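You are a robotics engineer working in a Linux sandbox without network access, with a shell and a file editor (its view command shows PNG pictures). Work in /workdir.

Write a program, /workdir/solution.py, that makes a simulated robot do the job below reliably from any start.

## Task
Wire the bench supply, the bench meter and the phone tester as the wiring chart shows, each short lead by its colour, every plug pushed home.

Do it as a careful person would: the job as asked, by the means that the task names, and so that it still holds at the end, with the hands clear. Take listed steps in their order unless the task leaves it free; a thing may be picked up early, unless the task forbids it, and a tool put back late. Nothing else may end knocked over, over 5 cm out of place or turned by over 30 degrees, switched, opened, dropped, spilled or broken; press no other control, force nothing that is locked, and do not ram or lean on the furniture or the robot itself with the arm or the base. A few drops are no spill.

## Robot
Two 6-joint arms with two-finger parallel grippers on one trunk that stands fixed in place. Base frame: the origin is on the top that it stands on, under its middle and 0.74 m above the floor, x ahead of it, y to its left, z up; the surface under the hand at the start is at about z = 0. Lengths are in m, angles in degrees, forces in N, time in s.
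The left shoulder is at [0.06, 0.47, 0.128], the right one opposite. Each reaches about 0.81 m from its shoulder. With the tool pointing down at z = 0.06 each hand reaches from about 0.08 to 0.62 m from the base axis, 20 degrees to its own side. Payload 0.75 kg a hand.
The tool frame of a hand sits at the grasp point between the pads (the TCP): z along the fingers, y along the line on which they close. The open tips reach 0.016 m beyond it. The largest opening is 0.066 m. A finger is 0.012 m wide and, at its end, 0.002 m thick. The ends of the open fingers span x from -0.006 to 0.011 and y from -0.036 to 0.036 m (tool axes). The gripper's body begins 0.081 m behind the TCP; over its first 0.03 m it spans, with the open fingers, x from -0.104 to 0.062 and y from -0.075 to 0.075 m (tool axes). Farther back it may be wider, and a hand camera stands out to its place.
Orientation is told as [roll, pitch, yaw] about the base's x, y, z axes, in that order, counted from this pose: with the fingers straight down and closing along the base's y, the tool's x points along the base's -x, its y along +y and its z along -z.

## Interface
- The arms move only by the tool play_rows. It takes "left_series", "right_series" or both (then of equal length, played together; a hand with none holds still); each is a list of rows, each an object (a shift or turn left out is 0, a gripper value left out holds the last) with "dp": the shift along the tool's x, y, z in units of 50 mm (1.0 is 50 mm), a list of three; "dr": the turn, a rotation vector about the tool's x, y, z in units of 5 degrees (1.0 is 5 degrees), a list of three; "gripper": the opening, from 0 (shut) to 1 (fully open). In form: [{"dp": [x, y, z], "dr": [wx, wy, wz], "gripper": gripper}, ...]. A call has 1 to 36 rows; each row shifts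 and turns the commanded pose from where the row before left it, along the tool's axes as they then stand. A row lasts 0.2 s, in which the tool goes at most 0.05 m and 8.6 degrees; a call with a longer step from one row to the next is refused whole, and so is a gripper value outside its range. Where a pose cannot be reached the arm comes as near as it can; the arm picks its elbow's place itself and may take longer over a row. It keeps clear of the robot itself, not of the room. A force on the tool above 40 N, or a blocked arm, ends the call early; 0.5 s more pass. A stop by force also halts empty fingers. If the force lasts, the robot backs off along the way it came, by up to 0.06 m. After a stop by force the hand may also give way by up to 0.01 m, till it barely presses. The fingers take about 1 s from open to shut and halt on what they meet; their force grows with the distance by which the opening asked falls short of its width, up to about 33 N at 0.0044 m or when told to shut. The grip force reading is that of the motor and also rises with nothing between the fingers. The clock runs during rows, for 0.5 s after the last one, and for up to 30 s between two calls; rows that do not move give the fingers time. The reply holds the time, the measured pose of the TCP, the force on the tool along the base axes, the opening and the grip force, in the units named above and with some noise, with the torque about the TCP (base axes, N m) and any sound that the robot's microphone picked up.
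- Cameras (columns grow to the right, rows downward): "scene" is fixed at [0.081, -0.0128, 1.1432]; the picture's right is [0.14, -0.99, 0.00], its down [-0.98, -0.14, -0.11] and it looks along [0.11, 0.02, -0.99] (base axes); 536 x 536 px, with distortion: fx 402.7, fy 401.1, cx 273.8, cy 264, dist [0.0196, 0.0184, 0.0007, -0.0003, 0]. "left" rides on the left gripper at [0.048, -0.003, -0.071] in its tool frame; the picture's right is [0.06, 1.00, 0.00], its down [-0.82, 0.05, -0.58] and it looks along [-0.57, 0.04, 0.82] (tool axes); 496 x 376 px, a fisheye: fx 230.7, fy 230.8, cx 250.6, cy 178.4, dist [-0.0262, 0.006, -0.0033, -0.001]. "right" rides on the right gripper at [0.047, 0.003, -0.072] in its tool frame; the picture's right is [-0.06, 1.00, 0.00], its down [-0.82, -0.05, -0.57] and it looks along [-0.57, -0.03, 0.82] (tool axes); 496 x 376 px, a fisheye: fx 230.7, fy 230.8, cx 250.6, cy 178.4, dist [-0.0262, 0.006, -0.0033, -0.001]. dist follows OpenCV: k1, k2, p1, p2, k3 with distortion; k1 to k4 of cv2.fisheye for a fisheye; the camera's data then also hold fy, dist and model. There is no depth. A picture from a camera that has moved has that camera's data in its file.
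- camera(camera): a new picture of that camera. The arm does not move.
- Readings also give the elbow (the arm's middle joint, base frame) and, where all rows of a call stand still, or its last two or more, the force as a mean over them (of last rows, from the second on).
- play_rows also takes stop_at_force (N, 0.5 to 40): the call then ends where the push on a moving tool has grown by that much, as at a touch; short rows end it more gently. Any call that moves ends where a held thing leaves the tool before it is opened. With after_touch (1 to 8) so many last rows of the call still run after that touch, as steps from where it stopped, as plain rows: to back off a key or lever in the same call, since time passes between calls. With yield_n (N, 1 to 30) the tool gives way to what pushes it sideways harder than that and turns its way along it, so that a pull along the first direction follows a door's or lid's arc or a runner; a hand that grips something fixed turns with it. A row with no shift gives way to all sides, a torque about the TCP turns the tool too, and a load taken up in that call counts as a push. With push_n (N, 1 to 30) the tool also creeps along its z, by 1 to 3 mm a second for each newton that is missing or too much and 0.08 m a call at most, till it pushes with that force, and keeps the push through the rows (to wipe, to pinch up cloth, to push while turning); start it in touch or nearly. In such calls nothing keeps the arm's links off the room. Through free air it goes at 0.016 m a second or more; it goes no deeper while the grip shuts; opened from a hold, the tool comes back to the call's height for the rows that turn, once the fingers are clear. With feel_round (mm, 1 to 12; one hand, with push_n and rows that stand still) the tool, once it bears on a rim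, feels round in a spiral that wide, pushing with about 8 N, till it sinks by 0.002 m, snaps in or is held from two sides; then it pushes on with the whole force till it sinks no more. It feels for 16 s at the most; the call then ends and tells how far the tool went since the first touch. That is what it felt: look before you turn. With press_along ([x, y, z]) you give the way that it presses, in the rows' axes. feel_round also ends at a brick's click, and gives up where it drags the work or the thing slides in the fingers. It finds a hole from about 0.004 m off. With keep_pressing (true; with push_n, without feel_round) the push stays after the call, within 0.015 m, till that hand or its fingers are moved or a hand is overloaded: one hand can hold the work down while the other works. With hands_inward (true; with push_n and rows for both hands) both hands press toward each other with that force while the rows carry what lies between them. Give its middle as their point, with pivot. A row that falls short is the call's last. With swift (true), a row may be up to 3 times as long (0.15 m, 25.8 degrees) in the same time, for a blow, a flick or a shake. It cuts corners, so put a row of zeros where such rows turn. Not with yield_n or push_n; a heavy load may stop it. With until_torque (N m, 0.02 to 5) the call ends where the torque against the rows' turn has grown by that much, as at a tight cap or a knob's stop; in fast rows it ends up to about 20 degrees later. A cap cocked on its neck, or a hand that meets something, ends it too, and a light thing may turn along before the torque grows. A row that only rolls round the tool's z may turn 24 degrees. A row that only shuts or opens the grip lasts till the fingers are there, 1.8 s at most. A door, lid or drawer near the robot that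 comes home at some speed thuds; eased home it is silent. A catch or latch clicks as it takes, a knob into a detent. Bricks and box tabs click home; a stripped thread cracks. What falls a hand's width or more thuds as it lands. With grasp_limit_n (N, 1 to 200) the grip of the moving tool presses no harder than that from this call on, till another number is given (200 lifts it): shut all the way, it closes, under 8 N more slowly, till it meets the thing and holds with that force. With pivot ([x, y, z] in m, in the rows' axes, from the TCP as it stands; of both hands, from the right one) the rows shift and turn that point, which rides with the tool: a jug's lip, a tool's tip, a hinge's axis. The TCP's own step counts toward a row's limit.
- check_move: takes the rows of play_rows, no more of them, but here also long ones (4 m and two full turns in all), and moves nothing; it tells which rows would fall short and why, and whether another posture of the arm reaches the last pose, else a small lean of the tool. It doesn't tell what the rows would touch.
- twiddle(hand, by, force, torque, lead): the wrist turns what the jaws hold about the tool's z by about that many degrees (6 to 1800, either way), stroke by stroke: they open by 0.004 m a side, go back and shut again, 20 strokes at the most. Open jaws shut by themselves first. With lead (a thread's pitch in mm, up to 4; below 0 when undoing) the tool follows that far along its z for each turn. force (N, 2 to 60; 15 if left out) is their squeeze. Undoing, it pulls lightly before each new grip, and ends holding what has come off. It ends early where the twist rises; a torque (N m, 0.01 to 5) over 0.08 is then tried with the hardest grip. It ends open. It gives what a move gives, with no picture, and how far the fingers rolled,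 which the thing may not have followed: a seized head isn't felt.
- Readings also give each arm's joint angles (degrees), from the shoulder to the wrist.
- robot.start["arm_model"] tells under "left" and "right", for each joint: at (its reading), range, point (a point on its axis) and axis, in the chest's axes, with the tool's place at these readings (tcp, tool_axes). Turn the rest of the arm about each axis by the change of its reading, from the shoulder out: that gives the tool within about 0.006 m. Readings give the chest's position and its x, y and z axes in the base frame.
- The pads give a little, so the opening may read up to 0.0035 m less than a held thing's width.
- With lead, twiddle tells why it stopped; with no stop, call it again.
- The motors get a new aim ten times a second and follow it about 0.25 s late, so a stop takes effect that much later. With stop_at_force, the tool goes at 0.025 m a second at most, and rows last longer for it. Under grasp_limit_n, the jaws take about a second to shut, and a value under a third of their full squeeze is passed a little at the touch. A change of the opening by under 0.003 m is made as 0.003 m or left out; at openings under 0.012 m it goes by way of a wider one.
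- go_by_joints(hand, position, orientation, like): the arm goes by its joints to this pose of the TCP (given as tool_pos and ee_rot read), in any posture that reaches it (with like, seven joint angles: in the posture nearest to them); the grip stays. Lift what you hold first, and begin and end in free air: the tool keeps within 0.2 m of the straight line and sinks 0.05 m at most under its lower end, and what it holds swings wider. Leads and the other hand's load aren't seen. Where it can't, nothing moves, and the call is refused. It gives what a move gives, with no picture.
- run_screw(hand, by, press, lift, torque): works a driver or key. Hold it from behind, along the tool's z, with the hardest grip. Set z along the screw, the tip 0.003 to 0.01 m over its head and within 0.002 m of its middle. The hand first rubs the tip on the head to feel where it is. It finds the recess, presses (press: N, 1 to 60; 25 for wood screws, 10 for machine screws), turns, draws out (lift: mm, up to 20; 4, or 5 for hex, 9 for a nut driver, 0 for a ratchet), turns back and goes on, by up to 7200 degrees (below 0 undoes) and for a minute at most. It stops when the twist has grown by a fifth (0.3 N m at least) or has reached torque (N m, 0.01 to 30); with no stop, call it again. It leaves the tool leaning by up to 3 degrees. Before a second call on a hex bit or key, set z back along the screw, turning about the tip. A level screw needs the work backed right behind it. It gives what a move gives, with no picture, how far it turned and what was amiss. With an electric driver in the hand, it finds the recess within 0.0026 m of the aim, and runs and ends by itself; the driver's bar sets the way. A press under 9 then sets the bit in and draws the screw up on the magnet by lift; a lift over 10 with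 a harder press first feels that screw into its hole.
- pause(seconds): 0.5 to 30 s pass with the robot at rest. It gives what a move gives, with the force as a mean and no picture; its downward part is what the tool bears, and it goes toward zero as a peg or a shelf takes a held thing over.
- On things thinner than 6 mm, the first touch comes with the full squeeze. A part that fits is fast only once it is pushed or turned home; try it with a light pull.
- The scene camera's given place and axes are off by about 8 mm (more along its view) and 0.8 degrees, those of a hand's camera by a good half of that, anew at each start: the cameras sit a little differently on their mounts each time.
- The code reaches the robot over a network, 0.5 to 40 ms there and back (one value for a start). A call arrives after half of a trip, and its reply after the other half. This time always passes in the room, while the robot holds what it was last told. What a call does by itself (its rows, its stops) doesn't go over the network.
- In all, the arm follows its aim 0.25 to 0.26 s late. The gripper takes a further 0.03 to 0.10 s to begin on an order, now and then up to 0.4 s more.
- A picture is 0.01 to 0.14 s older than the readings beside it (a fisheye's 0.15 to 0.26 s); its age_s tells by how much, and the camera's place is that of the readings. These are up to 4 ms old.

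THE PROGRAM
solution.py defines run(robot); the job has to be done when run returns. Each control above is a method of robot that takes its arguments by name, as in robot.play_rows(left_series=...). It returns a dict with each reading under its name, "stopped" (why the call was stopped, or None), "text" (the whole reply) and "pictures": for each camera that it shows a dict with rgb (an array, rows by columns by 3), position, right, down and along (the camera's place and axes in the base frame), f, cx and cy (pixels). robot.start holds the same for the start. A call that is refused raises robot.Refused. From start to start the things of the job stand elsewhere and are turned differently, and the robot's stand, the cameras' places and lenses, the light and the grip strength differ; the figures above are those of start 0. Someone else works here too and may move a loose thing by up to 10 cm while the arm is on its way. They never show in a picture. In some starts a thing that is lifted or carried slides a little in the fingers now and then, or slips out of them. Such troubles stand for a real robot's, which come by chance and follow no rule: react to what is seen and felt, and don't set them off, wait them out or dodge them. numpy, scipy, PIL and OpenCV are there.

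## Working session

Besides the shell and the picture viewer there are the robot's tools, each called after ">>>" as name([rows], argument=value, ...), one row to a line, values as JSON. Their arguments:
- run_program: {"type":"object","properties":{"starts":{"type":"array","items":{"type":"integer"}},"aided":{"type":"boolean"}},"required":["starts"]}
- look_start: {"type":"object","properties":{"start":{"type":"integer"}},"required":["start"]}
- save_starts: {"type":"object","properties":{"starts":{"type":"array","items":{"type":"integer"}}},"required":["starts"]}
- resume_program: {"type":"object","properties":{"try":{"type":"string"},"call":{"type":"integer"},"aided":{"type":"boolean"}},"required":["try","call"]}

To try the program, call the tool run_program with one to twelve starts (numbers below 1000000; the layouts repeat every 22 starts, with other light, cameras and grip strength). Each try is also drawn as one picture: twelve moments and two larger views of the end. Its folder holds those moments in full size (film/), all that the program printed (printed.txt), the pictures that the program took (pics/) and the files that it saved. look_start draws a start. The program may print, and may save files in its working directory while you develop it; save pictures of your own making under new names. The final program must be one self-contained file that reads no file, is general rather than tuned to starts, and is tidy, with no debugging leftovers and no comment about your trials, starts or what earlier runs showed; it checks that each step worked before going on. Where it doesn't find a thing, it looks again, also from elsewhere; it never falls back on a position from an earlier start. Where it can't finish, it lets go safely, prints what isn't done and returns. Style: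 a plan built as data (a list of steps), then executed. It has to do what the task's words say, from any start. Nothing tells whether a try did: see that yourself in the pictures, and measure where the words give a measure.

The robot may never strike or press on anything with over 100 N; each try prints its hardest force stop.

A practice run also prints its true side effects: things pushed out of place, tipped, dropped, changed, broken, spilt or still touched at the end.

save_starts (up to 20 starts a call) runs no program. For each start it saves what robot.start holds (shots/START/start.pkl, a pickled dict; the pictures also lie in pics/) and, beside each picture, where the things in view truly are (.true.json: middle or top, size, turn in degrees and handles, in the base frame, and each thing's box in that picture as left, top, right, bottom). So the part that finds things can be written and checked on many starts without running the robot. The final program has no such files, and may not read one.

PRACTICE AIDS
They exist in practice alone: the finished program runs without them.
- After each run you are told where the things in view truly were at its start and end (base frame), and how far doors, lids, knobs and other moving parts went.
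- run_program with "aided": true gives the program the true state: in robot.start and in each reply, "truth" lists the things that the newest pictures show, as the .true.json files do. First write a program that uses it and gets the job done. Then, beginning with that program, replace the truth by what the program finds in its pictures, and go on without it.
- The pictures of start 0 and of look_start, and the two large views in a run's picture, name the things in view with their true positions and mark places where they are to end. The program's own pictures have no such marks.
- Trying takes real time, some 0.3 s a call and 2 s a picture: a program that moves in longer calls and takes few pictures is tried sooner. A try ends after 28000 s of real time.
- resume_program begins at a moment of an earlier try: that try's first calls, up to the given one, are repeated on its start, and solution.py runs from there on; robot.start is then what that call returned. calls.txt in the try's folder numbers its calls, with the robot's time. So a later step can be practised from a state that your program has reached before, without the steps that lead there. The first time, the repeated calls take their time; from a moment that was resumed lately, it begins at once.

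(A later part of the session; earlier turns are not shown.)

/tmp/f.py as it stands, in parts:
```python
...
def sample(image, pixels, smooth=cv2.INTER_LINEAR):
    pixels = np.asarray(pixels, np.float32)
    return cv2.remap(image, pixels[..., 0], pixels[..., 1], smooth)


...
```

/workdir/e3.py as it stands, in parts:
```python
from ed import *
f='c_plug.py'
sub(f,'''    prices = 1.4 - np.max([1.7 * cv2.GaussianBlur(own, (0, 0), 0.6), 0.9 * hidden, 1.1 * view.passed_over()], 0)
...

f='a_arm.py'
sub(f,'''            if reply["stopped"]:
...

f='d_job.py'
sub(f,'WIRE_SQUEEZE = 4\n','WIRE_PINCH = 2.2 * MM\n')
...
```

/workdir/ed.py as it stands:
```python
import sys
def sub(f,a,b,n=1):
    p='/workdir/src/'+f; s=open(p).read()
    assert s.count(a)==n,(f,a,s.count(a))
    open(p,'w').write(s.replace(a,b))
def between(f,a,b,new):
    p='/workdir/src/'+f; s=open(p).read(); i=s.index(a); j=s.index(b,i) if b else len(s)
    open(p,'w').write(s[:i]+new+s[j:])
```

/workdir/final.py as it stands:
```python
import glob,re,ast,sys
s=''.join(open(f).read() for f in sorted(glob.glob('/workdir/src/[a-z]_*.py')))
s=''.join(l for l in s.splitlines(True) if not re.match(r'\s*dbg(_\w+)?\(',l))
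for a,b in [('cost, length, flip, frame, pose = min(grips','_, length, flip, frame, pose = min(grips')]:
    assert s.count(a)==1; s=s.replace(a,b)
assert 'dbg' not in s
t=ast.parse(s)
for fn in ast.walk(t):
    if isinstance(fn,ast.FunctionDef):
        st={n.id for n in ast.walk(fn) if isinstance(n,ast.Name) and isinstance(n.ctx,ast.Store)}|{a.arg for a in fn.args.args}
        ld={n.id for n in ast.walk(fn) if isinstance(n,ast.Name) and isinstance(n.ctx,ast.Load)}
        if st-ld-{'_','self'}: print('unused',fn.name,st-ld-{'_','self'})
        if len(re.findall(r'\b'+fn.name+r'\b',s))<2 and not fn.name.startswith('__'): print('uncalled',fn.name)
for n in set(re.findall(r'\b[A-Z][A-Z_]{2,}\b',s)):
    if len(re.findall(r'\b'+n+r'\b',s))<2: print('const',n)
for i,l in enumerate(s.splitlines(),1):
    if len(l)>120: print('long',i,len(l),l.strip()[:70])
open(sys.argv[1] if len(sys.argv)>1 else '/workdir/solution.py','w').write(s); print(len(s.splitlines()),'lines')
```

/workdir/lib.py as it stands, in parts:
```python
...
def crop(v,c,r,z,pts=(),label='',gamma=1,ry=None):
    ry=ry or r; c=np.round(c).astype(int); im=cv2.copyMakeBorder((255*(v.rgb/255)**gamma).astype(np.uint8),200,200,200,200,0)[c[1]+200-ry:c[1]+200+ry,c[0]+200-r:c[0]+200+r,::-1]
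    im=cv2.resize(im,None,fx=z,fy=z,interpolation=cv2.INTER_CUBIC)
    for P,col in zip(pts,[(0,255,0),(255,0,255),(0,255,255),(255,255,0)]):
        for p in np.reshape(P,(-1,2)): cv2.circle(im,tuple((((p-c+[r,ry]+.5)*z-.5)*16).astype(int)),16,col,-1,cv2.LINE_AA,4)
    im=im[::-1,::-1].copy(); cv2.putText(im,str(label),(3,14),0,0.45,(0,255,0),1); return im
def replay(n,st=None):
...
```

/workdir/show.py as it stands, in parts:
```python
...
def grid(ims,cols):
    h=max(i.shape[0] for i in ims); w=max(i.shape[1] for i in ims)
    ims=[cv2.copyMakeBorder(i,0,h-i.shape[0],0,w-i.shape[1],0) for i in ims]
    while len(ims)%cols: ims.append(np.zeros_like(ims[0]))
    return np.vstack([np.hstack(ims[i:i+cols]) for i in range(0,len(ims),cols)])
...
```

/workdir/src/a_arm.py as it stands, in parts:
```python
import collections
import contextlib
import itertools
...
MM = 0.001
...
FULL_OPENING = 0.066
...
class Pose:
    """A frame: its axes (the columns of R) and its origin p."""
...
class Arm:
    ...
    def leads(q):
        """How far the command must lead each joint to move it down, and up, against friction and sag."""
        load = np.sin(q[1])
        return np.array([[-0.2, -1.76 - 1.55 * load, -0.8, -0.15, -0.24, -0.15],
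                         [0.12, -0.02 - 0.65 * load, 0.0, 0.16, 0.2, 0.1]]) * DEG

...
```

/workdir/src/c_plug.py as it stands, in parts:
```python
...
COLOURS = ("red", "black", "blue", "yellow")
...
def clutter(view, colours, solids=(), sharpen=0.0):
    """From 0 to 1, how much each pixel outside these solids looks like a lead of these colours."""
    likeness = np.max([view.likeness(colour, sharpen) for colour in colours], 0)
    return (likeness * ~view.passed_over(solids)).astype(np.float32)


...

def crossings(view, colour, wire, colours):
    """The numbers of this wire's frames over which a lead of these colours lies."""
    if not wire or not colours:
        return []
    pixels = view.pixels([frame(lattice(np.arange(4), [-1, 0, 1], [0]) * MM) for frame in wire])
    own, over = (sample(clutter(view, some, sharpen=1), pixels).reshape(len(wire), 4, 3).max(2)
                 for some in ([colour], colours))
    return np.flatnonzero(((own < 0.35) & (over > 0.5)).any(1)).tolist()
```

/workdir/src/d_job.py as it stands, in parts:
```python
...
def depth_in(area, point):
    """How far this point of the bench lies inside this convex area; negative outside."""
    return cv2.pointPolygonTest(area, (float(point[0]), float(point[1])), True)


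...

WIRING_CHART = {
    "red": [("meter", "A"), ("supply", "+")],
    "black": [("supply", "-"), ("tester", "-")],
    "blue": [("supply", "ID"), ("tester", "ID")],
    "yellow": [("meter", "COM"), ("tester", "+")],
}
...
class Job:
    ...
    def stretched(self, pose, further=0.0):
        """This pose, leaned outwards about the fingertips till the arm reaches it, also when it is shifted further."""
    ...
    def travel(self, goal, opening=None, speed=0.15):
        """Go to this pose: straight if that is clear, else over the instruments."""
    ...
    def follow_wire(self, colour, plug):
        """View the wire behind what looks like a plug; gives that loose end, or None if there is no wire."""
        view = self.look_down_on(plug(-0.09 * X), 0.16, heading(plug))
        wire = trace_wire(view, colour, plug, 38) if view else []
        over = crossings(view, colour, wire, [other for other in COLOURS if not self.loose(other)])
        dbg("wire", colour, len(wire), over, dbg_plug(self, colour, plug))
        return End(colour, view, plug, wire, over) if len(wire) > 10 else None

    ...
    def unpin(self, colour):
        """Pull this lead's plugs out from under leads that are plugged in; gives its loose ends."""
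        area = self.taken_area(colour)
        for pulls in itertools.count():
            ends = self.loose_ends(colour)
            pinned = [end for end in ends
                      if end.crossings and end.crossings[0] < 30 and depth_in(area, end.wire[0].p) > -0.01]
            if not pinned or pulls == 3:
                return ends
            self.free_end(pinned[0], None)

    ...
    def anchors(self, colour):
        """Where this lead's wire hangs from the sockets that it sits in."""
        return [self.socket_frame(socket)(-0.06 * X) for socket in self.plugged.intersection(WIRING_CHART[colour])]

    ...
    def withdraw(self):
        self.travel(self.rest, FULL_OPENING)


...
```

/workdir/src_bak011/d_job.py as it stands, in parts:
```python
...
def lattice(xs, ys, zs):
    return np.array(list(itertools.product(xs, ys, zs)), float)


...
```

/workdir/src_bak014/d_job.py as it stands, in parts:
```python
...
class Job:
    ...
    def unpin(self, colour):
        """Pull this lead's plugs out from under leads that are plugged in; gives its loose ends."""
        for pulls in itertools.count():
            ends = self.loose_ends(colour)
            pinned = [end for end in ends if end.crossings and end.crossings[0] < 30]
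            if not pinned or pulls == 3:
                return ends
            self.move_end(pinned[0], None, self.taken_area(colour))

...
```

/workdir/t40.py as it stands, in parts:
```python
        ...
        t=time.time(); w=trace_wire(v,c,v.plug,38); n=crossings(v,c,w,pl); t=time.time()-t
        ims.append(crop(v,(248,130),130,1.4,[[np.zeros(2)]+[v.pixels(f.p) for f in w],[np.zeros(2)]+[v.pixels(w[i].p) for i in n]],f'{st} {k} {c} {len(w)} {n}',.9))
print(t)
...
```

View /workdir/v/o.png

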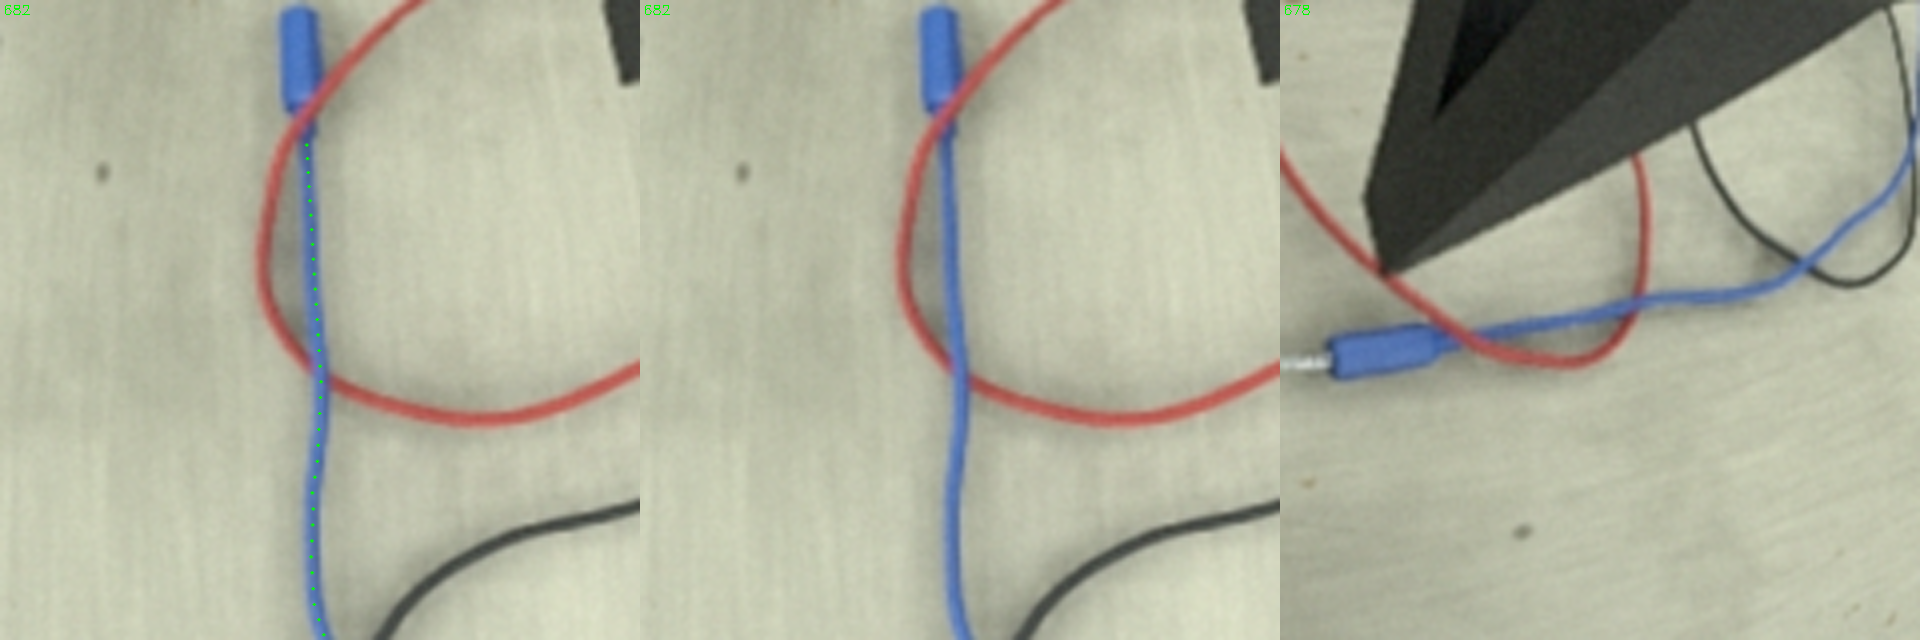

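```bash
cd /workdir && python3 - <<'E'
from ed import *
between('c_plug.py','def crossings(',None,'''def crossings(view, colour, plug, wire, colours):
    """The numbers of this wire's frames over which a lead of these colours lies; the plug's rear counts as 0."""
    if not wire or not colours:
        return []
    rear = [plug @ Pose(p=-behind * MM * X) for behind in (26, 30, 34)]
    pixels = view.pixels([frame(lattice(np.arange(4), [-1, 0, 1], [0]) * MM) for frame in rear + wire])
    own, over = (sample(clutter(view, some, sharpen=1), pixels).reshape(-1, 4, 3).max(2)
                 for some in ([colour], colours))
    return np.maximum(np.flatnonzero(((own < 0.35) & (over > 0.5)).any(1)) - len(rear), 0).tolist()
''')
f='d_job.py'
sub(f,'crossings(view, colour, wire, [other','crossings(view, colour, plug, wire, [other')
sub(f,'''            pinned = [end for end in ends
                      if end.crossings and end.crossings[0] < 30 and depth_in(area, end.wire[0].p) > -0.01]
''','''            pinned = [end for end in ends if end.crossings and end.crossings[0] < 30
                      and (self.anchors(colour) or depth_in(area, end.wire[0].p) > -0.01)]
''')
sub(f,'self.travel(self.rest, FULL_OPENING)','self.travel(self.stretched(self.rest), FULL_OPENING)')
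E
python3 - <<'E'
from lib import *
import re
ims=[];n=0
for st in (116,117,120,121,122,123,124,125,128,129,130,131):
    L,V,T=replay(24,st)
    for k,l in T:
        if ' wire ' in l:
            v=V[k]; P=set(v.plugged); cols=[c for c in COLOURS if c!=v.colour and set(WIRING_CHART[c])<=P]; n+=bool(cols)
            far=[v.plug@Pose(p=-.026*X)]
            if crossings(v,v.colour,v.plug,far,cols): print(st,l); ims.append(crop(v,v.pixels(v.plug(-.03*X)),40,3,(),f'{st} {k}',.8))
print(n); cv2.imwrite('v/o.png',grid(ims,6))
E
```

```text
116 682 wire blue 36 []
123 678 wire blue 39 []
128
```

View /workdir/v/o.png

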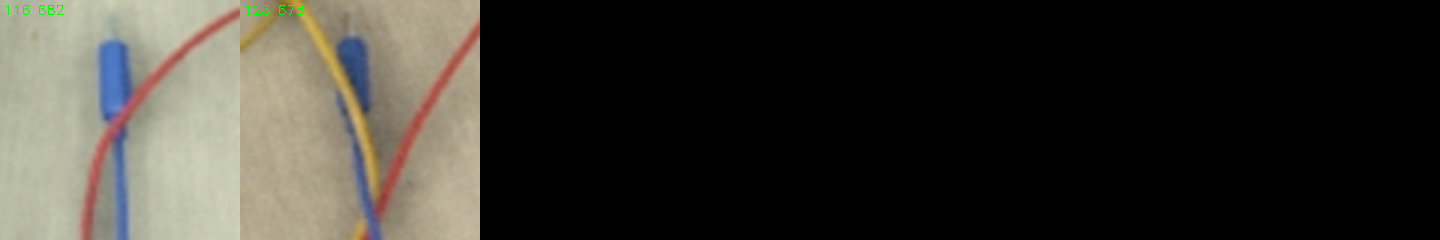

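```bash
cd /workdir && python3 - <<'E'
from ed import *
sub('a_arm.py','import collections\n','''"""Wire the bench supply, the bench meter and the phone tester with the four short leads.

The right hand does the work, guided by its own camera. It finds the instruments and calibrates itself on their
sockets, sorts the leads apart, and then takes each plug to its socket, feels the pin in and pushes it home.
Every plug is looked at in its socket after the push and once more at the end. The plan is at the end of the file.
"""

import collections
''')
sub('d_job.py','''WIRING_CHART = {''','''# The sockets that the chart behind the instruments joins with each colour.
WIRING_CHART = {''')
E
python3 final.py && python3 -m py_compile solution.py && cp solution.py final_a.py && rm -rf src_bak025 && cp -r src src_bak025 && grep -nE 'open\(|pickle|truth|print\(|#.*(start|run|trial)' solution.py; tail -62 solution.py
```

```text
uncalled run
const INTER_LINEAR
const MORPH_CLOSE
1480 lines
1478:        print(f"Not done: {goal} ({trouble}).")
1480:        print("All four leads are wired as the chart shows, with every plug home.")
            elif self.needs_push(socket, plug):
                self.regrip(COLOUR_AT[socket], plug)
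            else:
                return
            self.push_home(socket)
        raise Trouble("the plug does not go home")

    def withdraw(self):
        self.travel(self.stretched(self.rest), FULL_OPENING)


# ---------------------------------------------------------------- the plan

# A step with no goal only makes the later ones easier.
Step = collections.namedtuple("Step", "goal action arguments tries")


def wiring_plan(job):
    """Sort the leads apart, plug in each one's end towards which it travels and then the other, and check all."""
    def plug_in(socket):
        return Step(f"{COLOUR_AT[socket]} plug home in {' '.join(socket)}", job.connect, (socket,), 8)

    waiting = list(WIRING_CHART)[1:]
    right = min(waiting, key=lambda colour: job.lies_at(colour)[1])
    left, far_left = (colour for colour in waiting if colour != right)
    plan = [Step(None, job.set_aside, place, 3) for place in [(far_left, 1, 0.055), (left, 1, 0), (right, -1, 0)]]
    for colour, sockets in WIRING_CHART.items():
        lies_at = job.lies_at(colour)[1]
        plan += map(plug_in, sorted(sockets, key=lambda socket: -abs(job.socket_frame(socket).p[1] - lies_at)))
    return plan + [plug_in(socket) for socket in sorted(COLOUR_AT)]


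def execute(job, plan, faults):
    """Do the steps in turn; gives the goals that were not reached in the end, with the reasons."""
    failed = {}
    for step in plan:
        for _ in range(step.tries):
            try:
                step.action(*step.arguments)
                failed.pop(step.goal, None)
                break
            except faults as trouble:
                failed[step.goal] = trouble
                for way_out in (job.recover, job.let_go):
                    with contextlib.suppress(*faults):
                        way_out()
                        break
    failed.pop(None, None)
    return failed


def run(robot):
    job, faults = Job(robot), (Trouble, robot.Refused)
    failed = execute(job, [Step("finding the instruments, and so all wiring", job.survey, (), 3)], faults)
    if not failed:
        execute(job, [Step(None, job.find_leads, (), 2)], faults)
        failed = execute(job, wiring_plan(job), faults)
    failed.update(execute(job, [Step("hand clear", job.withdraw, (), 3)], faults))
    for goal, trouble in failed.items():
        print(f"Not done: {goal} ({trouble}).")
    if not failed:
        print("All four leads are wired as the chart shows, with every plug home.")
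```

>>> run_program(starts=[132,133,134,135,136,137,138,139,140,141,145,152])

```text
start 132: the program ran to its end; ended at 6262 s after 4520 calls; force stops 9, the hardest at 55 N; side effects: none; picture: runs/025_start132/film.png
truly, at the start (base frame, m): short yellow lead middle [0.249, -0.005, 0.003]; yellow test plug middle [0.36, 0.031, 0.006], turned -99.0 degrees; yellow test plug middle [0.348, -0.081, 0.006], turned -101.0 degrees; short blue lead middle [0.225, -0.106, 0.003]; blue test plug middle [0.322, -0.034, 0.006], turned -80.0 degrees; blue test plug middle [0.339, -0.145, 0.006], turned -82.0 degrees; short red lead middle [0.189, -0.166, 0.004]; red test plug middle [0.297, -0.112, 0.006], turned -91.0 degrees; red test plug middle [0.295, -0.224, 0.006], turned -91.0 degrees; short black lead middle [0.229, -0.289, 0.003]; black test plug middle [0.349, -0.289, 0.006], turned -118.0 degrees; black test plug middle [0.297, -0.389, 0.006], turned -118.0 degrees; teal sleeve middle [0.326, 0.485, 0.027], turned -78.0 degrees; power bank leaflet middle [0.575, 0.37, 0.133], turned -90.0 degrees; phone tester middle [0.455, -0.312, 0.047], turned -89.0 degrees; steel cradle middle [0.326, 0.37, 0.012], turned -90.0 degrees
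truly, at the end (base frame, m): short yellow lead middle [0.262, -0.08, 0.034]; yellow test plug middle [0.282, -0.199, 0.006], turned 26.0 degrees; yellow test plug middle [0.395, -0.056, 0.032], turned -90.0 degrees; short blue lead middle [0.277, -0.207, 0.03]; blue test plug middle [0.395, -0.204, 0.032], turned -91.0 degrees; blue test plug middle [0.31, -0.249, 0.032], turned -160.0 degrees; short red lead middle [0.291, -0.078, 0.015]; red test plug middle [0.395, -0.016, 0.032], turned -90.0 degrees; red test plug middle [0.395, -0.135, 0.032], turned -90.0 degrees; short black lead middle [0.292, -0.145, 0.015]; black test plug middle [0.395, -0.17, 0.032], turned -90.0 degrees; black test plug middle [0.343, -0.238, 0.032], turned -159.0 degrees; teal sleeve middle [0.326, 0.485, 0.027], turned -78.0 degrees; phone tester middle [0.367, -0.301, 0.047], turned -160.0 degrees; power bank leaflet middle [0.575, 0.37, 0.133], turned -90.0 degrees; steel cradle middle [0.326, 0.37, 0.012], turned -90.0 degrees
Not done: yellow plug home in tester + (not found: tester).
Not done: black plug home in tester - (not found: tester).
Not done: blue plug home in tester ID (not found: tester).

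start 133: the program ran to its end; ended at 1456 s after 984 calls; force stops 0; side effects: none; picture: runs/025_start133/film.png
truly, at the start (base frame, m): short yellow lead middle [0.171, 0.103, 0.003]; yellow test plug middle [0.291, 0.112, 0.006], turned -113.0 degrees; yellow test plug middle [0.247, 0.009, 0.006], turned -113.0 degrees; short blue lead middle [0.209, -0.039, 0.003]; blue test plug middle [0.333, -0.046, 0.006], turned -124.0 degrees; blue test plug middle [0.27, -0.139, 0.006], turned -124.0 degrees; short red lead middle [0.203, -0.214, 0.003]; red test plug middle [0.323, -0.199, 0.006], turned -110.0 degrees; red test plug middle [0.284, -0.304, 0.006], turned -110.0 degrees; short black lead middle [0.215, -0.297, 0.003]; black test plug middle [0.327, -0.254, 0.006], turned -97.0 degrees; black test plug middle [0.314, -0.365, 0.006], turned -97.0 degrees; teal sleeve middle [0.326, 0.485, 0.027], turned -78.0 degrees; phone tester middle [0.461, -0.305, 0.047], turned -90.0 degrees; power bank leaflet middle [0.575, 0.37, 0.133], turned -90.0 degrees; steel cradle middle [0.326, 0.37, 0.012], turned -90.0 degrees
truly, at the end (base frame, m): short yellow lead middle [0.305, -0.156, 0.024]; yellow test plug middle [0.395, -0.27, 0.032], turned -90.0 degrees; yellow test plug middle [0.396, -0.061, 0.032], turned -89.0 degrees; short blue lead middle [0.292, -0.277, 0.014]; blue test plug middle [0.395, -0.205, 0.032], turned -90.0 degrees; blue test plug middle [0.395, -0.34, 0.032], turned -90.0 degrees; short red lead middle [0.291, -0.081, 0.017]; red test plug middle [0.395, -0.021, 0.032], turned -90.0 degrees; red test plug middle [0.395, -0.135, 0.032], turned -90.0 degrees; short black lead middle [0.292, -0.236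, 0.015]; black test plug middle [0.395, -0.17, 0.032], turned -90.0 degrees; black test plug middle [0.395, -0.305, 0.032], turned -90.0 degrees; teal sleeve middle [0.326, 0.485, 0.027], turned -78.0 degrees; phone tester middle [0.462, -0.305, 0.047], turned -90.0 degrees; power bank leaflet middle [0.575, 0.37, 0.133], turned -90.0 degrees; steel cradle middle [0.326, 0.37, 0.012], turned -90.0 degrees
All four leads are wired as the chart shows, with every plug home.

start 134: the program ran to its end; ended at 1427 s after 964 calls; force stops 0; side effects: none; picture: runs/025_start134/film.png
truly, at the start (base frame, m): short yellow lead middle [0.221, 0.036, 0.003]; yellow test plug middle [0.309, 0.117, 0.006], turned -75.0 degrees; yellow test plug middle [0.338, 0.009, 0.006], turned -75.0 degrees; short blue lead middle [0.214, -0.1, 0.003]; blue test plug middle [0.32, -0.042, 0.006], turned -89.0 degrees; blue test plug middle [0.322, -0.154, 0.006], turned -89.0 degrees; short red lead middle [0.196, -0.246, 0.003]; red test plug middle [0.307, -0.197, 0.006], turned -94.0 degrees; red test plug middle [0.299, -0.309, 0.006], turned -94.0 degrees; short black lead middle [0.226, -0.33, 0.003]; black test plug middle [0.334, -0.276, 0.006], turned -91.0 degrees; black test plug middle [0.332, -0.388, 0.006], turned -91.0 degrees; teal sleeve middle [0.326, 0.485, 0.027], turned -78.0 degrees; black cell shell middle [0.221, 0.48, 0.018], turned -82.0 degrees; steel cradle middle [0.326, 0.37, 0.012], turned -90.0 degrees; orange button middle [0.211, 0.37, 0.006], turned -90.0 degrees
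truly, at the end (base frame, m): short yellow lead middle [0.301, -0.166, 0.02]; yellow test plug middle [0.395, -0.058, 0.032], turned -91.0 degrees; yellow test plug middle [0.395, -0.274, 0.032], turned -90.0 degrees; short blue lead middle [0.292, -0.272, 0.015]; blue test plug middle [0.395, -0.205, 0.032], turned -90.0 degrees; blue test plug middle [0.395, -0.344, 0.032], turned -90.0 degrees; short red lead middle [0.291, -0.081, 0.018]; red test plug middle [0.395, -0.018, 0.032], turned -90.0 degrees; red test plug middle [0.395, -0.135, 0.032], turned -90.0 degrees; short black lead middle [0.292, -0.239, 0.015]; black test plug middle [0.395, -0.17, 0.032], turned -90.0 degrees; black test plug middle [0.395, -0.309, 0.032], turned -90.0 degrees; teal sleeve middle [0.326, 0.485, 0.027], turned -78.0 degrees; black cell shell middle [0.221, 0.48, 0.018], turned -82.0 degrees; steel cradle middle [0.326, 0.37, 0.012], turned -90.0 degrees; orange button middle [0.211, 0.37, 0.006], turned -90.0 degrees
All four leads are wired as the chart shows, with every plug home.

start 135: the program ran to its end; ended at 1295 s after 905 calls; force stops 0; side effects: none; picture: runs/025_start135/film.png
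truly, at the start (base frame, m): short yellow lead middle [0.135, -0.087, 0.003]; yellow test plug middle [0.242, -0.033, 0.006], turned -91.0 degrees; yellow test plug middle [0.242, -0.145, 0.006], turned -91.0 degrees; short blue lead middle [0.241, -0.165, 0.003]; blue test plug middle [0.344, -0.102, 0.006], turned -86.0 degrees; blue test plug middle [0.351, -0.214, 0.006], turned -86.0 degrees; short red lead middle [0.241, -0.313, 0.003]; red test plug middle [0.342, -0.247, 0.006], turned -85.0 degrees; red test plug middle [0.353, -0.358, 0.006], turned -85.0 degrees; short black lead middle [0.308, -0.551, 0.003]; black test plug middle [0.383, -0.457, 0.006], turned -66.0 degrees; teal sleeve middle [0.326, 0.435, 0.027], turned -78.0 degrees; black cell shell middle [0.221, 0.43, 0.018], turned -82.0 degrees; phone tester middle [0.458, -0.36, 0.047], turned -87.0 degrees; steel cradle middle [0.326, 0.32, 0.012], turned -90.0 degrees; orange button middle [0.211, 0.32, 0.006], turned -90.0 degrees
truly, at the end (base frame, m): short yellow lead middle [0.301, -0.215, 0.02]; yellow test plug middle [0.395, -0.105, 0.032], turned -90.0 degrees; yellow test plug middle [0.395, -0.323, 0.032], turned -90.0 degrees; short blue lead middle [0.292, -0.322, 0.015]; blue test plug middle [0.395, -0.255, 0.032], turned -90.0 degrees; blue test plug middle [0.395, -0.393, 0.032], turned -90.0 degrees; short red lead middle [0.291, -0.124, 0.015]; red test plug middle [0.395, -0.065, 0.032], turned -90.0 degrees; red test plug middle [0.395, -0.185, 0.032], turned -90.0 degrees; short black lead middle [0.292, -0.291, 0.015]; black test plug middle [0.395, -0.22, 0.032], turned -90.0 degrees; black test plug middle [0.395, -0.358, 0.032], turned -90.0 degrees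; teal sleeve middle [0.326, 0.435, 0.027], turned -78.0 degrees; black cell shell middle [0.221, 0.43, 0.018], turned -82.0 degrees; phone tester middle [0.462, -0.358, 0.047], turned -90.0 degrees; steel cradle middle [0.326, 0.32, 0.012], turned -90.0 degrees
All four leads are wired as the chart shows, with every plug home.

start 136: the program ran to its end; ended at 1226 s after 848 calls; force stops 0; side effects: none; picture: runs/025_start136/film.png
truly, at the start (base frame, m): short yellow lead middle [0.159, -0.006, 0.003]; yellow test plug middle [0.274, 0.029, 0.006], turned -101.0 degrees; yellow test plug middle [0.253, -0.081, 0.006], turned -101.0 degrees; short blue lead middle [0.182, -0.219, 0.003]; blue test plug middle [0.271, -0.148, 0.006], turned -77.0 degrees; blue test plug middle [0.303, -0.248, 0.006], turned -82.0 degrees; short red lead middle [0.198, -0.262, 0.003]; red test plug middle [0.295, -0.189, 0.006], turned -81.0 degrees; red test plug middle [0.311, -0.3, 0.006], turned -79.0 degrees; short black lead middle [0.246, -0.477, 0.003]; black test plug middle [0.34, -0.402, 0.006], turned -79.0 degrees; black test plug middle [0.362, -0.511, 0.006], turned -79.0 degrees; teal sleeve middle [0.326, 0.485, 0.027], turned -78.0 degrees; phone tester middle [0.461, -0.305, 0.047], turned -90.0 degrees; power bank leaflet middle [0.575, 0.37, 0.133], turned -90.0 degrees; steel cradle middle [0.326, 0.37, 0.012], turned -90.0 degrees
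truly, at the end (base frame, m): short yellow lead middle [0.3, -0.163, 0.02]; yellow test plug middle [0.395, -0.057, 0.032], turned -91.0 degrees; yellow test plug middle [0.395, -0.27, 0.032], turned -90.0 degrees; short blue lead middle [0.291, -0.273, 0.016]; blue test plug middle [0.395, -0.205, 0.032], turned -90.0 degrees; blue test plug middle [0.395, -0.34, 0.032], turned -90.0 degrees; short red lead middle [0.291, -0.077, 0.015]; red test plug middle [0.395, -0.017, 0.032], turned -90.0 degrees; red test plug middle [0.395, -0.135, 0.032], turned -90.0 degrees; short black lead middle [0.291, -0.237, 0.015]; black test plug middle [0.395, -0.17, 0.032], turned -90.0 degrees; black test plug middle [0.395, -0.305, 0.032], turned -90.0 degrees; teal sleeve middle [0.326, 0.485, 0.027], turned -78.0 degrees; phone tester middle [0.462, -0.305, 0.047], turned -90.0 degrees; power bank leaflet middle [0.575, 0.37, 0.133], turned -90.0 degrees; steel cradle middle [0.326, 0.37, 0.012], turned -90.0 degrees
All four leads are wired as the chart shows, with every plug home.

start 137: the program ran to its end; ended at 1518 s after 1030 calls; force stops 0; side effects: none; picture: runs/025_start137/film.png
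truly, at the start (base frame, m): short yellow lead middle [0.206, 0.006, 0.003]; yellow test plug middle [0.32, 0.046, 0.006], turned -98.0 degrees; yellow test plug middle [0.303, -0.065, 0.006], turned -98.0 degrees; short blue lead middle [0.237, -0.171, 0.003]; blue test plug middle [0.342, -0.112, 0.006], turned -88.0 degrees; blue test plug middle [0.346, -0.224, 0.006], turned -89.0 degrees; short red lead middle [0.225, -0.23, 0.003]; red test plug middle [0.338, -0.185, 0.006], turned -96.0 degrees; red test plug middle [0.325, -0.297, 0.006], turned -96.0 degrees; short black lead middle [0.11, -0.26, 0.003]; black test plug middle [0.23, -0.253, 0.006], turned -114.0 degrees; black test plug middle [0.184, -0.356, 0.006], turned -115.0 degrees; teal sleeve middle [0.326, 0.485, 0.027], turned -78.0 degrees; power bank leaflet middle [0.575, 0.37, 0.133], turned -90.0 degrees; phone tester middle [0.461, -0.305, 0.047], turned -90.0 degrees; steel cradle middle [0.326, 0.37, 0.012], turned -90.0 degrees
truly, at the end (base frame, m): short yellow lead middle [0.3, -0.163, 0.019]; yellow test plug middle [0.395, -0.055, 0.032], turned -90.0 degrees; yellow test plug middle [0.395, -0.27, 0.032], turned -90.0 degrees; short blue lead middle [0.352, -0.263, 0.028]; blue test plug middle [0.395, -0.34, 0.032], turned -90.0 degrees; blue test plug middle [0.395, -0.205, 0.032], turned -90.0 degrees; short red lead middle [0.291, -0.077, 0.015]; red test plug middle [0.395, -0.015, 0.032], turned -90.0 degrees; red test plug middle [0.395, -0.135, 0.032], turned -90.0 degrees; short black lead middle [0.292, -0.237, 0.014]; black test plug middle [0.395, -0.17, 0.032], turned -90.0 degrees; black test plug middle [0.395, -0.305, 0.032], turned -90.0 degrees;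 teal sleeve middle [0.326, 0.485, 0.027], turned -78.0 degrees; power bank leaflet middle [0.575, 0.37, 0.133], turned -90.0 degrees; phone tester middle [0.462, -0.305, 0.047], turned -90.0 degrees; steel cradle middle [0.326, 0.37, 0.012], turned -90.0 degrees
All four leads are wired as the chart shows, with every plug home.

start 138: the program ran to its end; ended at 1358 s after 923 calls; force stops 0; side effects: none; picture: runs/025_start138/film.png
truly, at the start (base frame, m): short yellow lead middle [0.128, -0.011, 0.003]; yellow test plug middle [0.229, 0.054, 0.006], turned -85.0 degrees; yellow test plug middle [0.239, -0.058, 0.006], turned -85.0 degrees; short blue lead middle [0.185, -0.133, 0.003]; blue test plug middle [0.304, -0.123, 0.006], turned -113.0 degrees; blue test plug middle [0.26, -0.232, 0.006], turned -113.0 degrees; short red lead middle [0.174, -0.252, 0.003]; red test plug middle [0.25, -0.16, 0.006], turned -69.0 degrees; red test plug middle [0.299, -0.276, 0.006], turned -77.0 degrees; short black lead middle [0.241, -0.455, 0.003]; black test plug middle [0.318, -0.363, 0.006], turned -67.0 degrees; black test plug middle [0.361, -0.466, 0.006], turned -67.0 degrees; teal sleeve middle [0.326, 0.485, 0.027], turned -78.0 degrees; black cell shell middle [0.221, 0.48, 0.018], turned -82.0 degrees; phone tester middle [0.448, -0.317, 0.047], turned -99.0 degrees; steel cradle middle [0.326, 0.37, 0.012], turned -90.0 degrees
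truly, at the end (base frame, m): short yellow lead middle [0.305, -0.169, 0.021]; yellow test plug middle [0.396, -0.048, 0.032], turned -90.0 degrees; yellow test plug middle [0.395, -0.288, 0.032], turned -90.0 degrees; short blue lead middle [0.294, -0.278, 0.016]; blue test plug middle [0.395, -0.201, 0.032], turned -90.0 degrees; blue test plug middle [0.395, -0.358, 0.032], turned -90.0 degrees; short red lead middle [0.291, -0.072, 0.015]; red test plug middle [0.395, -0.008, 0.032], turned -90.0 degrees; red test plug middle [0.395, -0.131, 0.032], turned -90.0 degrees; short black lead middle [0.293, -0.244, 0.015]; black test plug middle [0.395, -0.166, 0.032], turned -90.0 degrees; black test plug middle [0.395, -0.323, 0.032], turned -90.0 degrees; teal sleeve middle [0.326, 0.485, 0.027], turned -78.0 degrees; black cell shell middle [0.221, 0.48, 0.018], turned -82.0 degrees; phone tester middle [0.462, -0.323, 0.047], turned -90.0 degrees; steel cradle middle [0.326, 0.37, 0.012], turned -90.0 degrees
All four leads are wired as the chart shows, with every plug home.

start 139: the program ran to its end; ended at 1396 s after 941 calls; force stops 0; side effects: none; picture: runs/025_start139/film.png
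truly, at the start (base frame, m): short yellow lead middle [0.194, 0.017, 0.003]; yellow test plug middle [0.314, 0.028, 0.006], turned -113.0 degrees; yellow test plug middle [0.271, -0.076, 0.006], turned -113.0 degrees; short blue lead middle [0.183, -0.197, 0.003]; blue test plug middle [0.281, -0.127, 0.006], turned -82.0 degrees; blue test plug middle [0.296, -0.238, 0.006], turned -83.0 degrees; short red lead middle [0.201, -0.26, 0.003]; red test plug middle [0.29, -0.177, 0.006], turned -72.0 degrees; red test plug middle [0.318, -0.286, 0.006], turned -76.0 degrees; short black lead middle [0.312, -0.464, 0.003]; black test plug middle [0.416, -0.402, 0.006], turned -87.0 degrees; black test plug middle [0.422, -0.514, 0.006], turned -87.0 degrees; teal sleeve middle [0.326, 0.485, 0.027], turned -78.0 degrees; steel cradle middle [0.326, 0.37, 0.012], turned -90.0 degrees; power bank leaflet middle [0.575, 0.37, 0.133], turned -90.0 degrees; black cell shell middle [0.221, 0.48, 0.018], turned -82.0 degrees
truly, at the end (base frame, m): short yellow lead middle [0.299, -0.168, 0.02]; yellow test plug middle [0.395, -0.063, 0.032], turned -90.0 degrees; yellow test plug middle [0.395, -0.272, 0.032], turned -90.0 degrees; short blue lead middle [0.293, -0.27, 0.015]; blue test plug middle [0.395, -0.206, 0.032], turned -90.0 degrees; blue test plug middle [0.395, -0.343, 0.032], turned -90.0 degrees; short red lead middle [0.29, -0.082, 0.015]; red test plug middle [0.395, -0.023, 0.032], turned -90.0 degrees; red test plug middle [0.395, -0.136, 0.032], turned -90.0 degrees; short black lead middle [0.311, -0.24, 0.017]; black test plug middle [0.395, -0.171, 0.032], turned 90.0 degrees; black test plug middle [0.395, -0.307, 0.032], turned 90.0 degrees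; teal sleeve middle [0.326, 0.485, 0.027], turned -78.0 degrees; steel cradle middle [0.326, 0.37, 0.012], turned -90.0 degrees; power bank leaflet middle [0.575, 0.37, 0.133], turned -90.0 degrees; black cell shell middle [0.221, 0.48, 0.018], turned -82.0 degrees
All four leads are wired as the chart shows, with every plug home.

start 140: the program ran to its end; ended at 1326 s after 913 calls; force stops 0; side effects: none; picture: runs/025_start140/film.png
truly, at the start (base frame, m): short yellow lead middle [0.16, -0.071, 0.003]; yellow test plug middle [0.23, 0.024, 0.006], turned -67.0 degrees; yellow test plug middle [0.283, -0.075, 0.006], turned -67.0 degrees; short blue lead middle [0.176, -0.06, 0.004]; blue test plug middle [0.305, -0.008, 0.006], turned -89.0 degrees; blue test plug middle [0.255, -0.145, 0.006], turned -102.0 degrees; short red lead middle [0.202, -0.204, 0.003]; red test plug middle [0.317, -0.17, 0.006], turned -101.0 degrees; red test plug middle [0.295, -0.28, 0.006], turned -101.0 degrees; short black lead middle [0.245, -0.461, 0.003]; black test plug middle [0.342, -0.39, 0.006], turned -81.0 degrees; black test plug middle [0.359, -0.5, 0.006], turned -81.0 degrees; teal sleeve middle [0.326, 0.485, 0.027], turned -78.0 degrees; steel cradle middle [0.326, 0.37, 0.012], turned -90.0 degrees; power bank leaflet middle [0.575, 0.37, 0.133], turned -90.0 degrees; black cell shell middle [0.221, 0.48, 0.018], turned -82.0 degrees
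truly, at the end (base frame, m): short yellow lead middle [0.301, -0.162, 0.02]; yellow test plug middle [0.395, -0.055, 0.032], turned -90.0 degrees; yellow test plug middle [0.395, -0.27, 0.032], turned -90.0 degrees; short blue lead middle [0.292, -0.265, 0.017]; blue test plug middle [0.395, -0.203, 0.032], turned -90.0 degrees; blue test plug middle [0.395, -0.34, 0.032], turned -90.0 degrees; short red lead middle [0.291, -0.077, 0.015]; red test plug middle [0.395, -0.015, 0.032], turned -90.0 degrees; red test plug middle [0.395, -0.133, 0.032], turned -90.0 degrees; short black lead middle [0.292, -0.235, 0.015]; black test plug middle [0.395, -0.168, 0.032], turned -90.0 degrees; black test plug middle [0.395, -0.305, 0.032], turned -90.0 degrees; teal sleeve middle [0.326, 0.485, 0.027], turned -78.0 degrees; steel cradle middle [0.326, 0.37, 0.012], turned -90.0 degrees; power bank leaflet middle [0.575, 0.37, 0.133], turned -90.0 degrees; black cell shell middle [0.221, 0.48, 0.018], turned -82.0 degrees
All four leads are wired as the chart shows, with every plug home.

start 141: the program ran to its end; ended at 1208 s after 847 calls; force stops 0; side effects: none; picture: runs/025_start141/film.png
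truly, at the start (base frame, m): short yellow lead middle [0.175, 0.086, 0.003]; yellow test plug middle [0.281, 0.143, 0.006], turned -89.0 degrees; yellow test plug middle [0.283, 0.031, 0.006], turned -89.0 degrees; short blue lead middle [0.202, -0.105, 0.003]; blue test plug middle [0.282, -0.012, 0.006], turned -68.0 degrees; blue test plug middle [0.319, -0.116, 0.006], turned -68.0 degrees; short red lead middle [0.187, -0.219, 0.004]; red test plug middle [0.299, -0.186, 0.006], turned -101.0 degrees; red test plug middle [0.285, -0.29, 0.006], turned -99.0 degrees; short black lead middle [0.248, -0.438, 0.003]; black test plug middle [0.315, -0.338, 0.006], turned -61.0 degrees; black test plug middle [0.369, -0.436, 0.006], turned -61.0 degrees; teal sleeve middle [0.326, 0.485, 0.027], turned -78.0 degrees; power bank leaflet middle [0.575, 0.37, 0.133], turned -90.0 degrees; steel cradle middle [0.326, 0.37, 0.012], turned -90.0 degrees; phone tester middle [0.461, -0.305, 0.047], turned -90.0 degrees
truly, at the end (base frame, m): short yellow lead middle [0.303, -0.158, 0.02]; yellow test plug middle [0.395, -0.044, 0.032], turned -90.0 degrees; yellow test plug middle [0.395, -0.27, 0.032], turned -90.0 degrees; short blue lead middle [0.292, -0.274, 0.015]; blue test plug middle [0.395, -0.205, 0.032], turned -90.0 degrees; blue test plug middle [0.395, -0.34, 0.032], turned -90.0 degrees; short red lead middle [0.292, -0.07, 0.015]; red test plug middle [0.395, -0.004, 0.032], turned -90.0 degrees; red test plug middle [0.395, -0.135, 0.032], turned -90.0 degrees; short black lead middle [0.292, -0.238, 0.015]; black test plug middle [0.395, -0.17, 0.032], turned -90.0 degrees; black test plug middle [0.395, -0.305, 0.032], turned -90.0 degrees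; teal sleeve middle [0.326, 0.485, 0.027], turned -78.0 degrees; power bank leaflet middle [0.575, 0.37, 0.133], turned -90.0 degrees; steel cradle middle [0.326, 0.37, 0.012], turned -90.0 degrees; phone tester middle [0.462, -0.305, 0.047], turned -90.0 degrees
All four leads are wired as the chart shows, with every plug home.

start 145: the program ran to its end; ended at 1418 s after 971 calls; force stops 0; side effects: none; picture: runs/025_start145/film.png
truly, at the start (base frame, m): short yellow lead middle [0.212, -0.065, 0.003]; yellow test plug middle [0.332, -0.044, 0.006], turned -107.0 degrees; yellow test plug middle [0.295, -0.151, 0.006], turned -106.0 degrees; short blue lead middle [0.185, -0.148, 0.003]; blue test plug middle [0.294, -0.097, 0.006], turned -92.0 degrees; blue test plug middle [0.289, -0.209, 0.006], turned -92.0 degrees; short red lead middle [0.23, -0.286, 0.004]; red test plug middle [0.346, -0.253, 0.006], turned -103.0 degrees; red test plug middle [0.322, -0.362, 0.006], turned -101.0 degrees; short black lead middle [0.201, -0.317, 0.003]; black test plug middle [0.328, -0.305, 0.006], turned -104.0 degrees; black test plug middle [0.275, -0.404, 0.006], turned -112.0 degrees; teal sleeve middle [0.326, 0.435, 0.027], turned -78.0 degrees; black cell shell middle [0.221, 0.43, 0.018], turned -82.0 degrees; steel cradle middle [0.326, 0.32, 0.012], turned -90.0 degrees; phone tester middle [0.455, -0.368, 0.047], turned -95.0 degrees
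truly, at the end (base frame, m): short yellow lead middle [0.304, -0.221, 0.02]; yellow test plug middle [0.395, -0.105, 0.032], turned -90.0 degrees; yellow test plug middle [0.395, -0.336, 0.032], turned -90.0 degrees; short blue lead middle [0.293, -0.327, 0.015]; blue test plug middle [0.395, -0.255, 0.032], turned -90.0 degrees; blue test plug middle [0.395, -0.406, 0.032], turned -90.0 degrees; short red lead middle [0.292, -0.132, 0.016]; red test plug middle [0.395, -0.065, 0.032], turned -90.0 degrees; red test plug middle [0.395, -0.185, 0.032], turned -90.0 degrees; short black lead middle [0.293, -0.294, 0.015]; black test plug middle [0.395, -0.22, 0.032], turned -90.0 degrees; black test plug middle [0.395, -0.371, 0.032], turned -90.0 degrees; teal sleeve middle [0.326, 0.435, 0.027], turned -78.0 degrees; black cell shell middle [0.221, 0.43, 0.018], turned -82.0 degrees; steel cradle middle [0.326, 0.32, 0.012], turned -90.0 degrees; phone tester middle [0.462, -0.371, 0.047], turned -90.0 degrees
All four leads are wired as the chart shows, with every plug home.

start 152: the program ran to its end; ended at 1453 s after 1004 calls; force stops 0; side effects: none; picture: runs/025_start152/film.png
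truly, at the start (base frame, m): short yellow lead middle [0.189, -0.096, 0.003]; yellow test plug middle [0.278, -0.015, 0.006], turned -76.0 degrees; yellow test plug middle [0.306, -0.124, 0.006], turned -76.0 degrees; short blue lead middle [0.188, -0.148, 0.003]; blue test plug middle [0.3, -0.09, 0.006], turned -86.0 degrees; blue test plug middle [0.29, -0.201, 0.006], turned -88.0 degrees; short red lead middle [0.246, -0.28, 0.003]; red test plug middle [0.358, -0.236, 0.006], turned -96.0 degrees; red test plug middle [0.346, -0.347, 0.006], turned -96.0 degrees; short black lead middle [0.3, -0.468, 0.003]; black test plug middle [0.42, -0.457, 0.006], turned -112.0 degrees; black test plug middle [0.378, -0.561, 0.006], turned -112.0 degrees; teal sleeve middle [0.326, 0.435, 0.027], turned -78.0 degrees; steel cradle middle [0.326, 0.32, 0.012], turned -90.0 degrees; power bank leaflet middle [0.575, 0.32, 0.133], turned -90.0 degrees; black cell shell middle [0.221, 0.43, 0.018], turned -82.0 degrees
truly, at the end (base frame, m): short yellow lead middle [0.3, -0.213, 0.021]; yellow test plug middle [0.395, -0.105, 0.032], turned -90.0 degrees; yellow test plug middle [0.395, -0.319, 0.032], turned -90.0 degrees; short blue lead middle [0.293, -0.315, 0.021]; blue test plug middle [0.395, -0.255, 0.032], turned -90.0 degrees; blue test plug middle [0.395, -0.389, 0.032], turned 90.0 degrees; short red lead middle [0.291, -0.127, 0.016]; red test plug middle [0.395, -0.065, 0.032], turned -90.0 degrees; red test plug middle [0.395, -0.185, 0.032], turned -90.0 degrees; short black lead middle [0.309, -0.287, 0.018]; black test plug middle [0.395, -0.22, 0.032], turned 90.0 degrees; black test plug middle [0.395, -0.354, 0.032], turned 90.0 degrees;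 teal sleeve middle [0.326, 0.435, 0.027], turned -78.0 degrees; steel cradle middle [0.326, 0.32, 0.012], turned -90.0 degrees; power bank leaflet middle [0.575, 0.32, 0.133], turned -90.0 degrees; black cell shell middle [0.221, 0.43, 0.018], turned -82.0 degrees
All four leads are wired as the chart shows, with every plug home.
```

```bash
cd /workdir && ls && cmp solution.py final_a.py && wc -l src/*.py && ls runs/025_start132 && cat runs/025_start132/printed.txt | tail -30 && ls runs/025_start132/pics | wc -l
```

```text
__pycache__
base.py
cache_rows_18_100.pkl
cache_rows_18_102.pkl
cache_rows_18_104.pkl
cache_rows_18_89.pkl
cache_s14_12.pkl
cache_s14_14.pkl
cache_s14_17.pkl
cache_s14_5.pkl
cache_s14_6.pkl
cache_s14_8.pkl
cache_s15_70.pkl
cache_s15_71.pkl
cache_s15_74.pkl
cache_s15_75.pkl
cache_s15_76.pkl
cache_s15_77.pkl
cache_s15_79.pkl
cache_s15_81.pkl
cache_s15_84.pkl
cache_s15_85.pkl
cache_s15_86.pkl
cache_s15_87.pkl
cal.pkl
calx.py
caly.pkl
caly.py
calz.py
cl.py
dep.py
e1.py
e2.py
e3.py
e4.py
e5.py
ed.py
en.sh
final.py
final_a.py
geo.py
held.pkl
jl.py
lagh.py
lagx.pkl
lagx.py
lagy.py
lagz.py
lib.py
mk.sh
mk2.py
mont.py
obs.pkl
pics
pr.py
rgx.pkl
rgx.py
rgy.py
rs.py
runs
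sc.py
shots
show.py
showlog.py
sm.py
solution.py
src
src_bak011
src_bak013
src_bak014
src_bak015
src_bak018
src_bak021
src_bak024
src_bak025
start0
t1.py
t10.py
t11.py
t12.py
t13.py
t2.py
t20.py
t21.py
t22.py
t23.py
t24.py
t25.py
t26.py
t3.py
t30.py
t31.py
t32.py
t33.py
t34.py
t35.py
t36.py
t37.py
t38.py
t39.py
t4.py
t40.py
t41.py
t5.py
t6.py
t7.py
t8.py
t9.py
v
vw.py
  267 src/a_arm.py
  257 src/b_eye.py
  191 src/c_plug.py
  788 src/d_job.py
   38 src/dev.py
   22 src/exp1.py
   28 src/exp2.py
   11 src/exp3.py
   11 src/resume.py
 1613 total
calls.txt
film
film.png
pics
printed.txt
solution.py
Not done: yellow plug home in tester + (not found: tester).
Not done: black plug home in tester - (not found: tester).
Not done: blue plug home in tester ID (not found: tester).
1880
```

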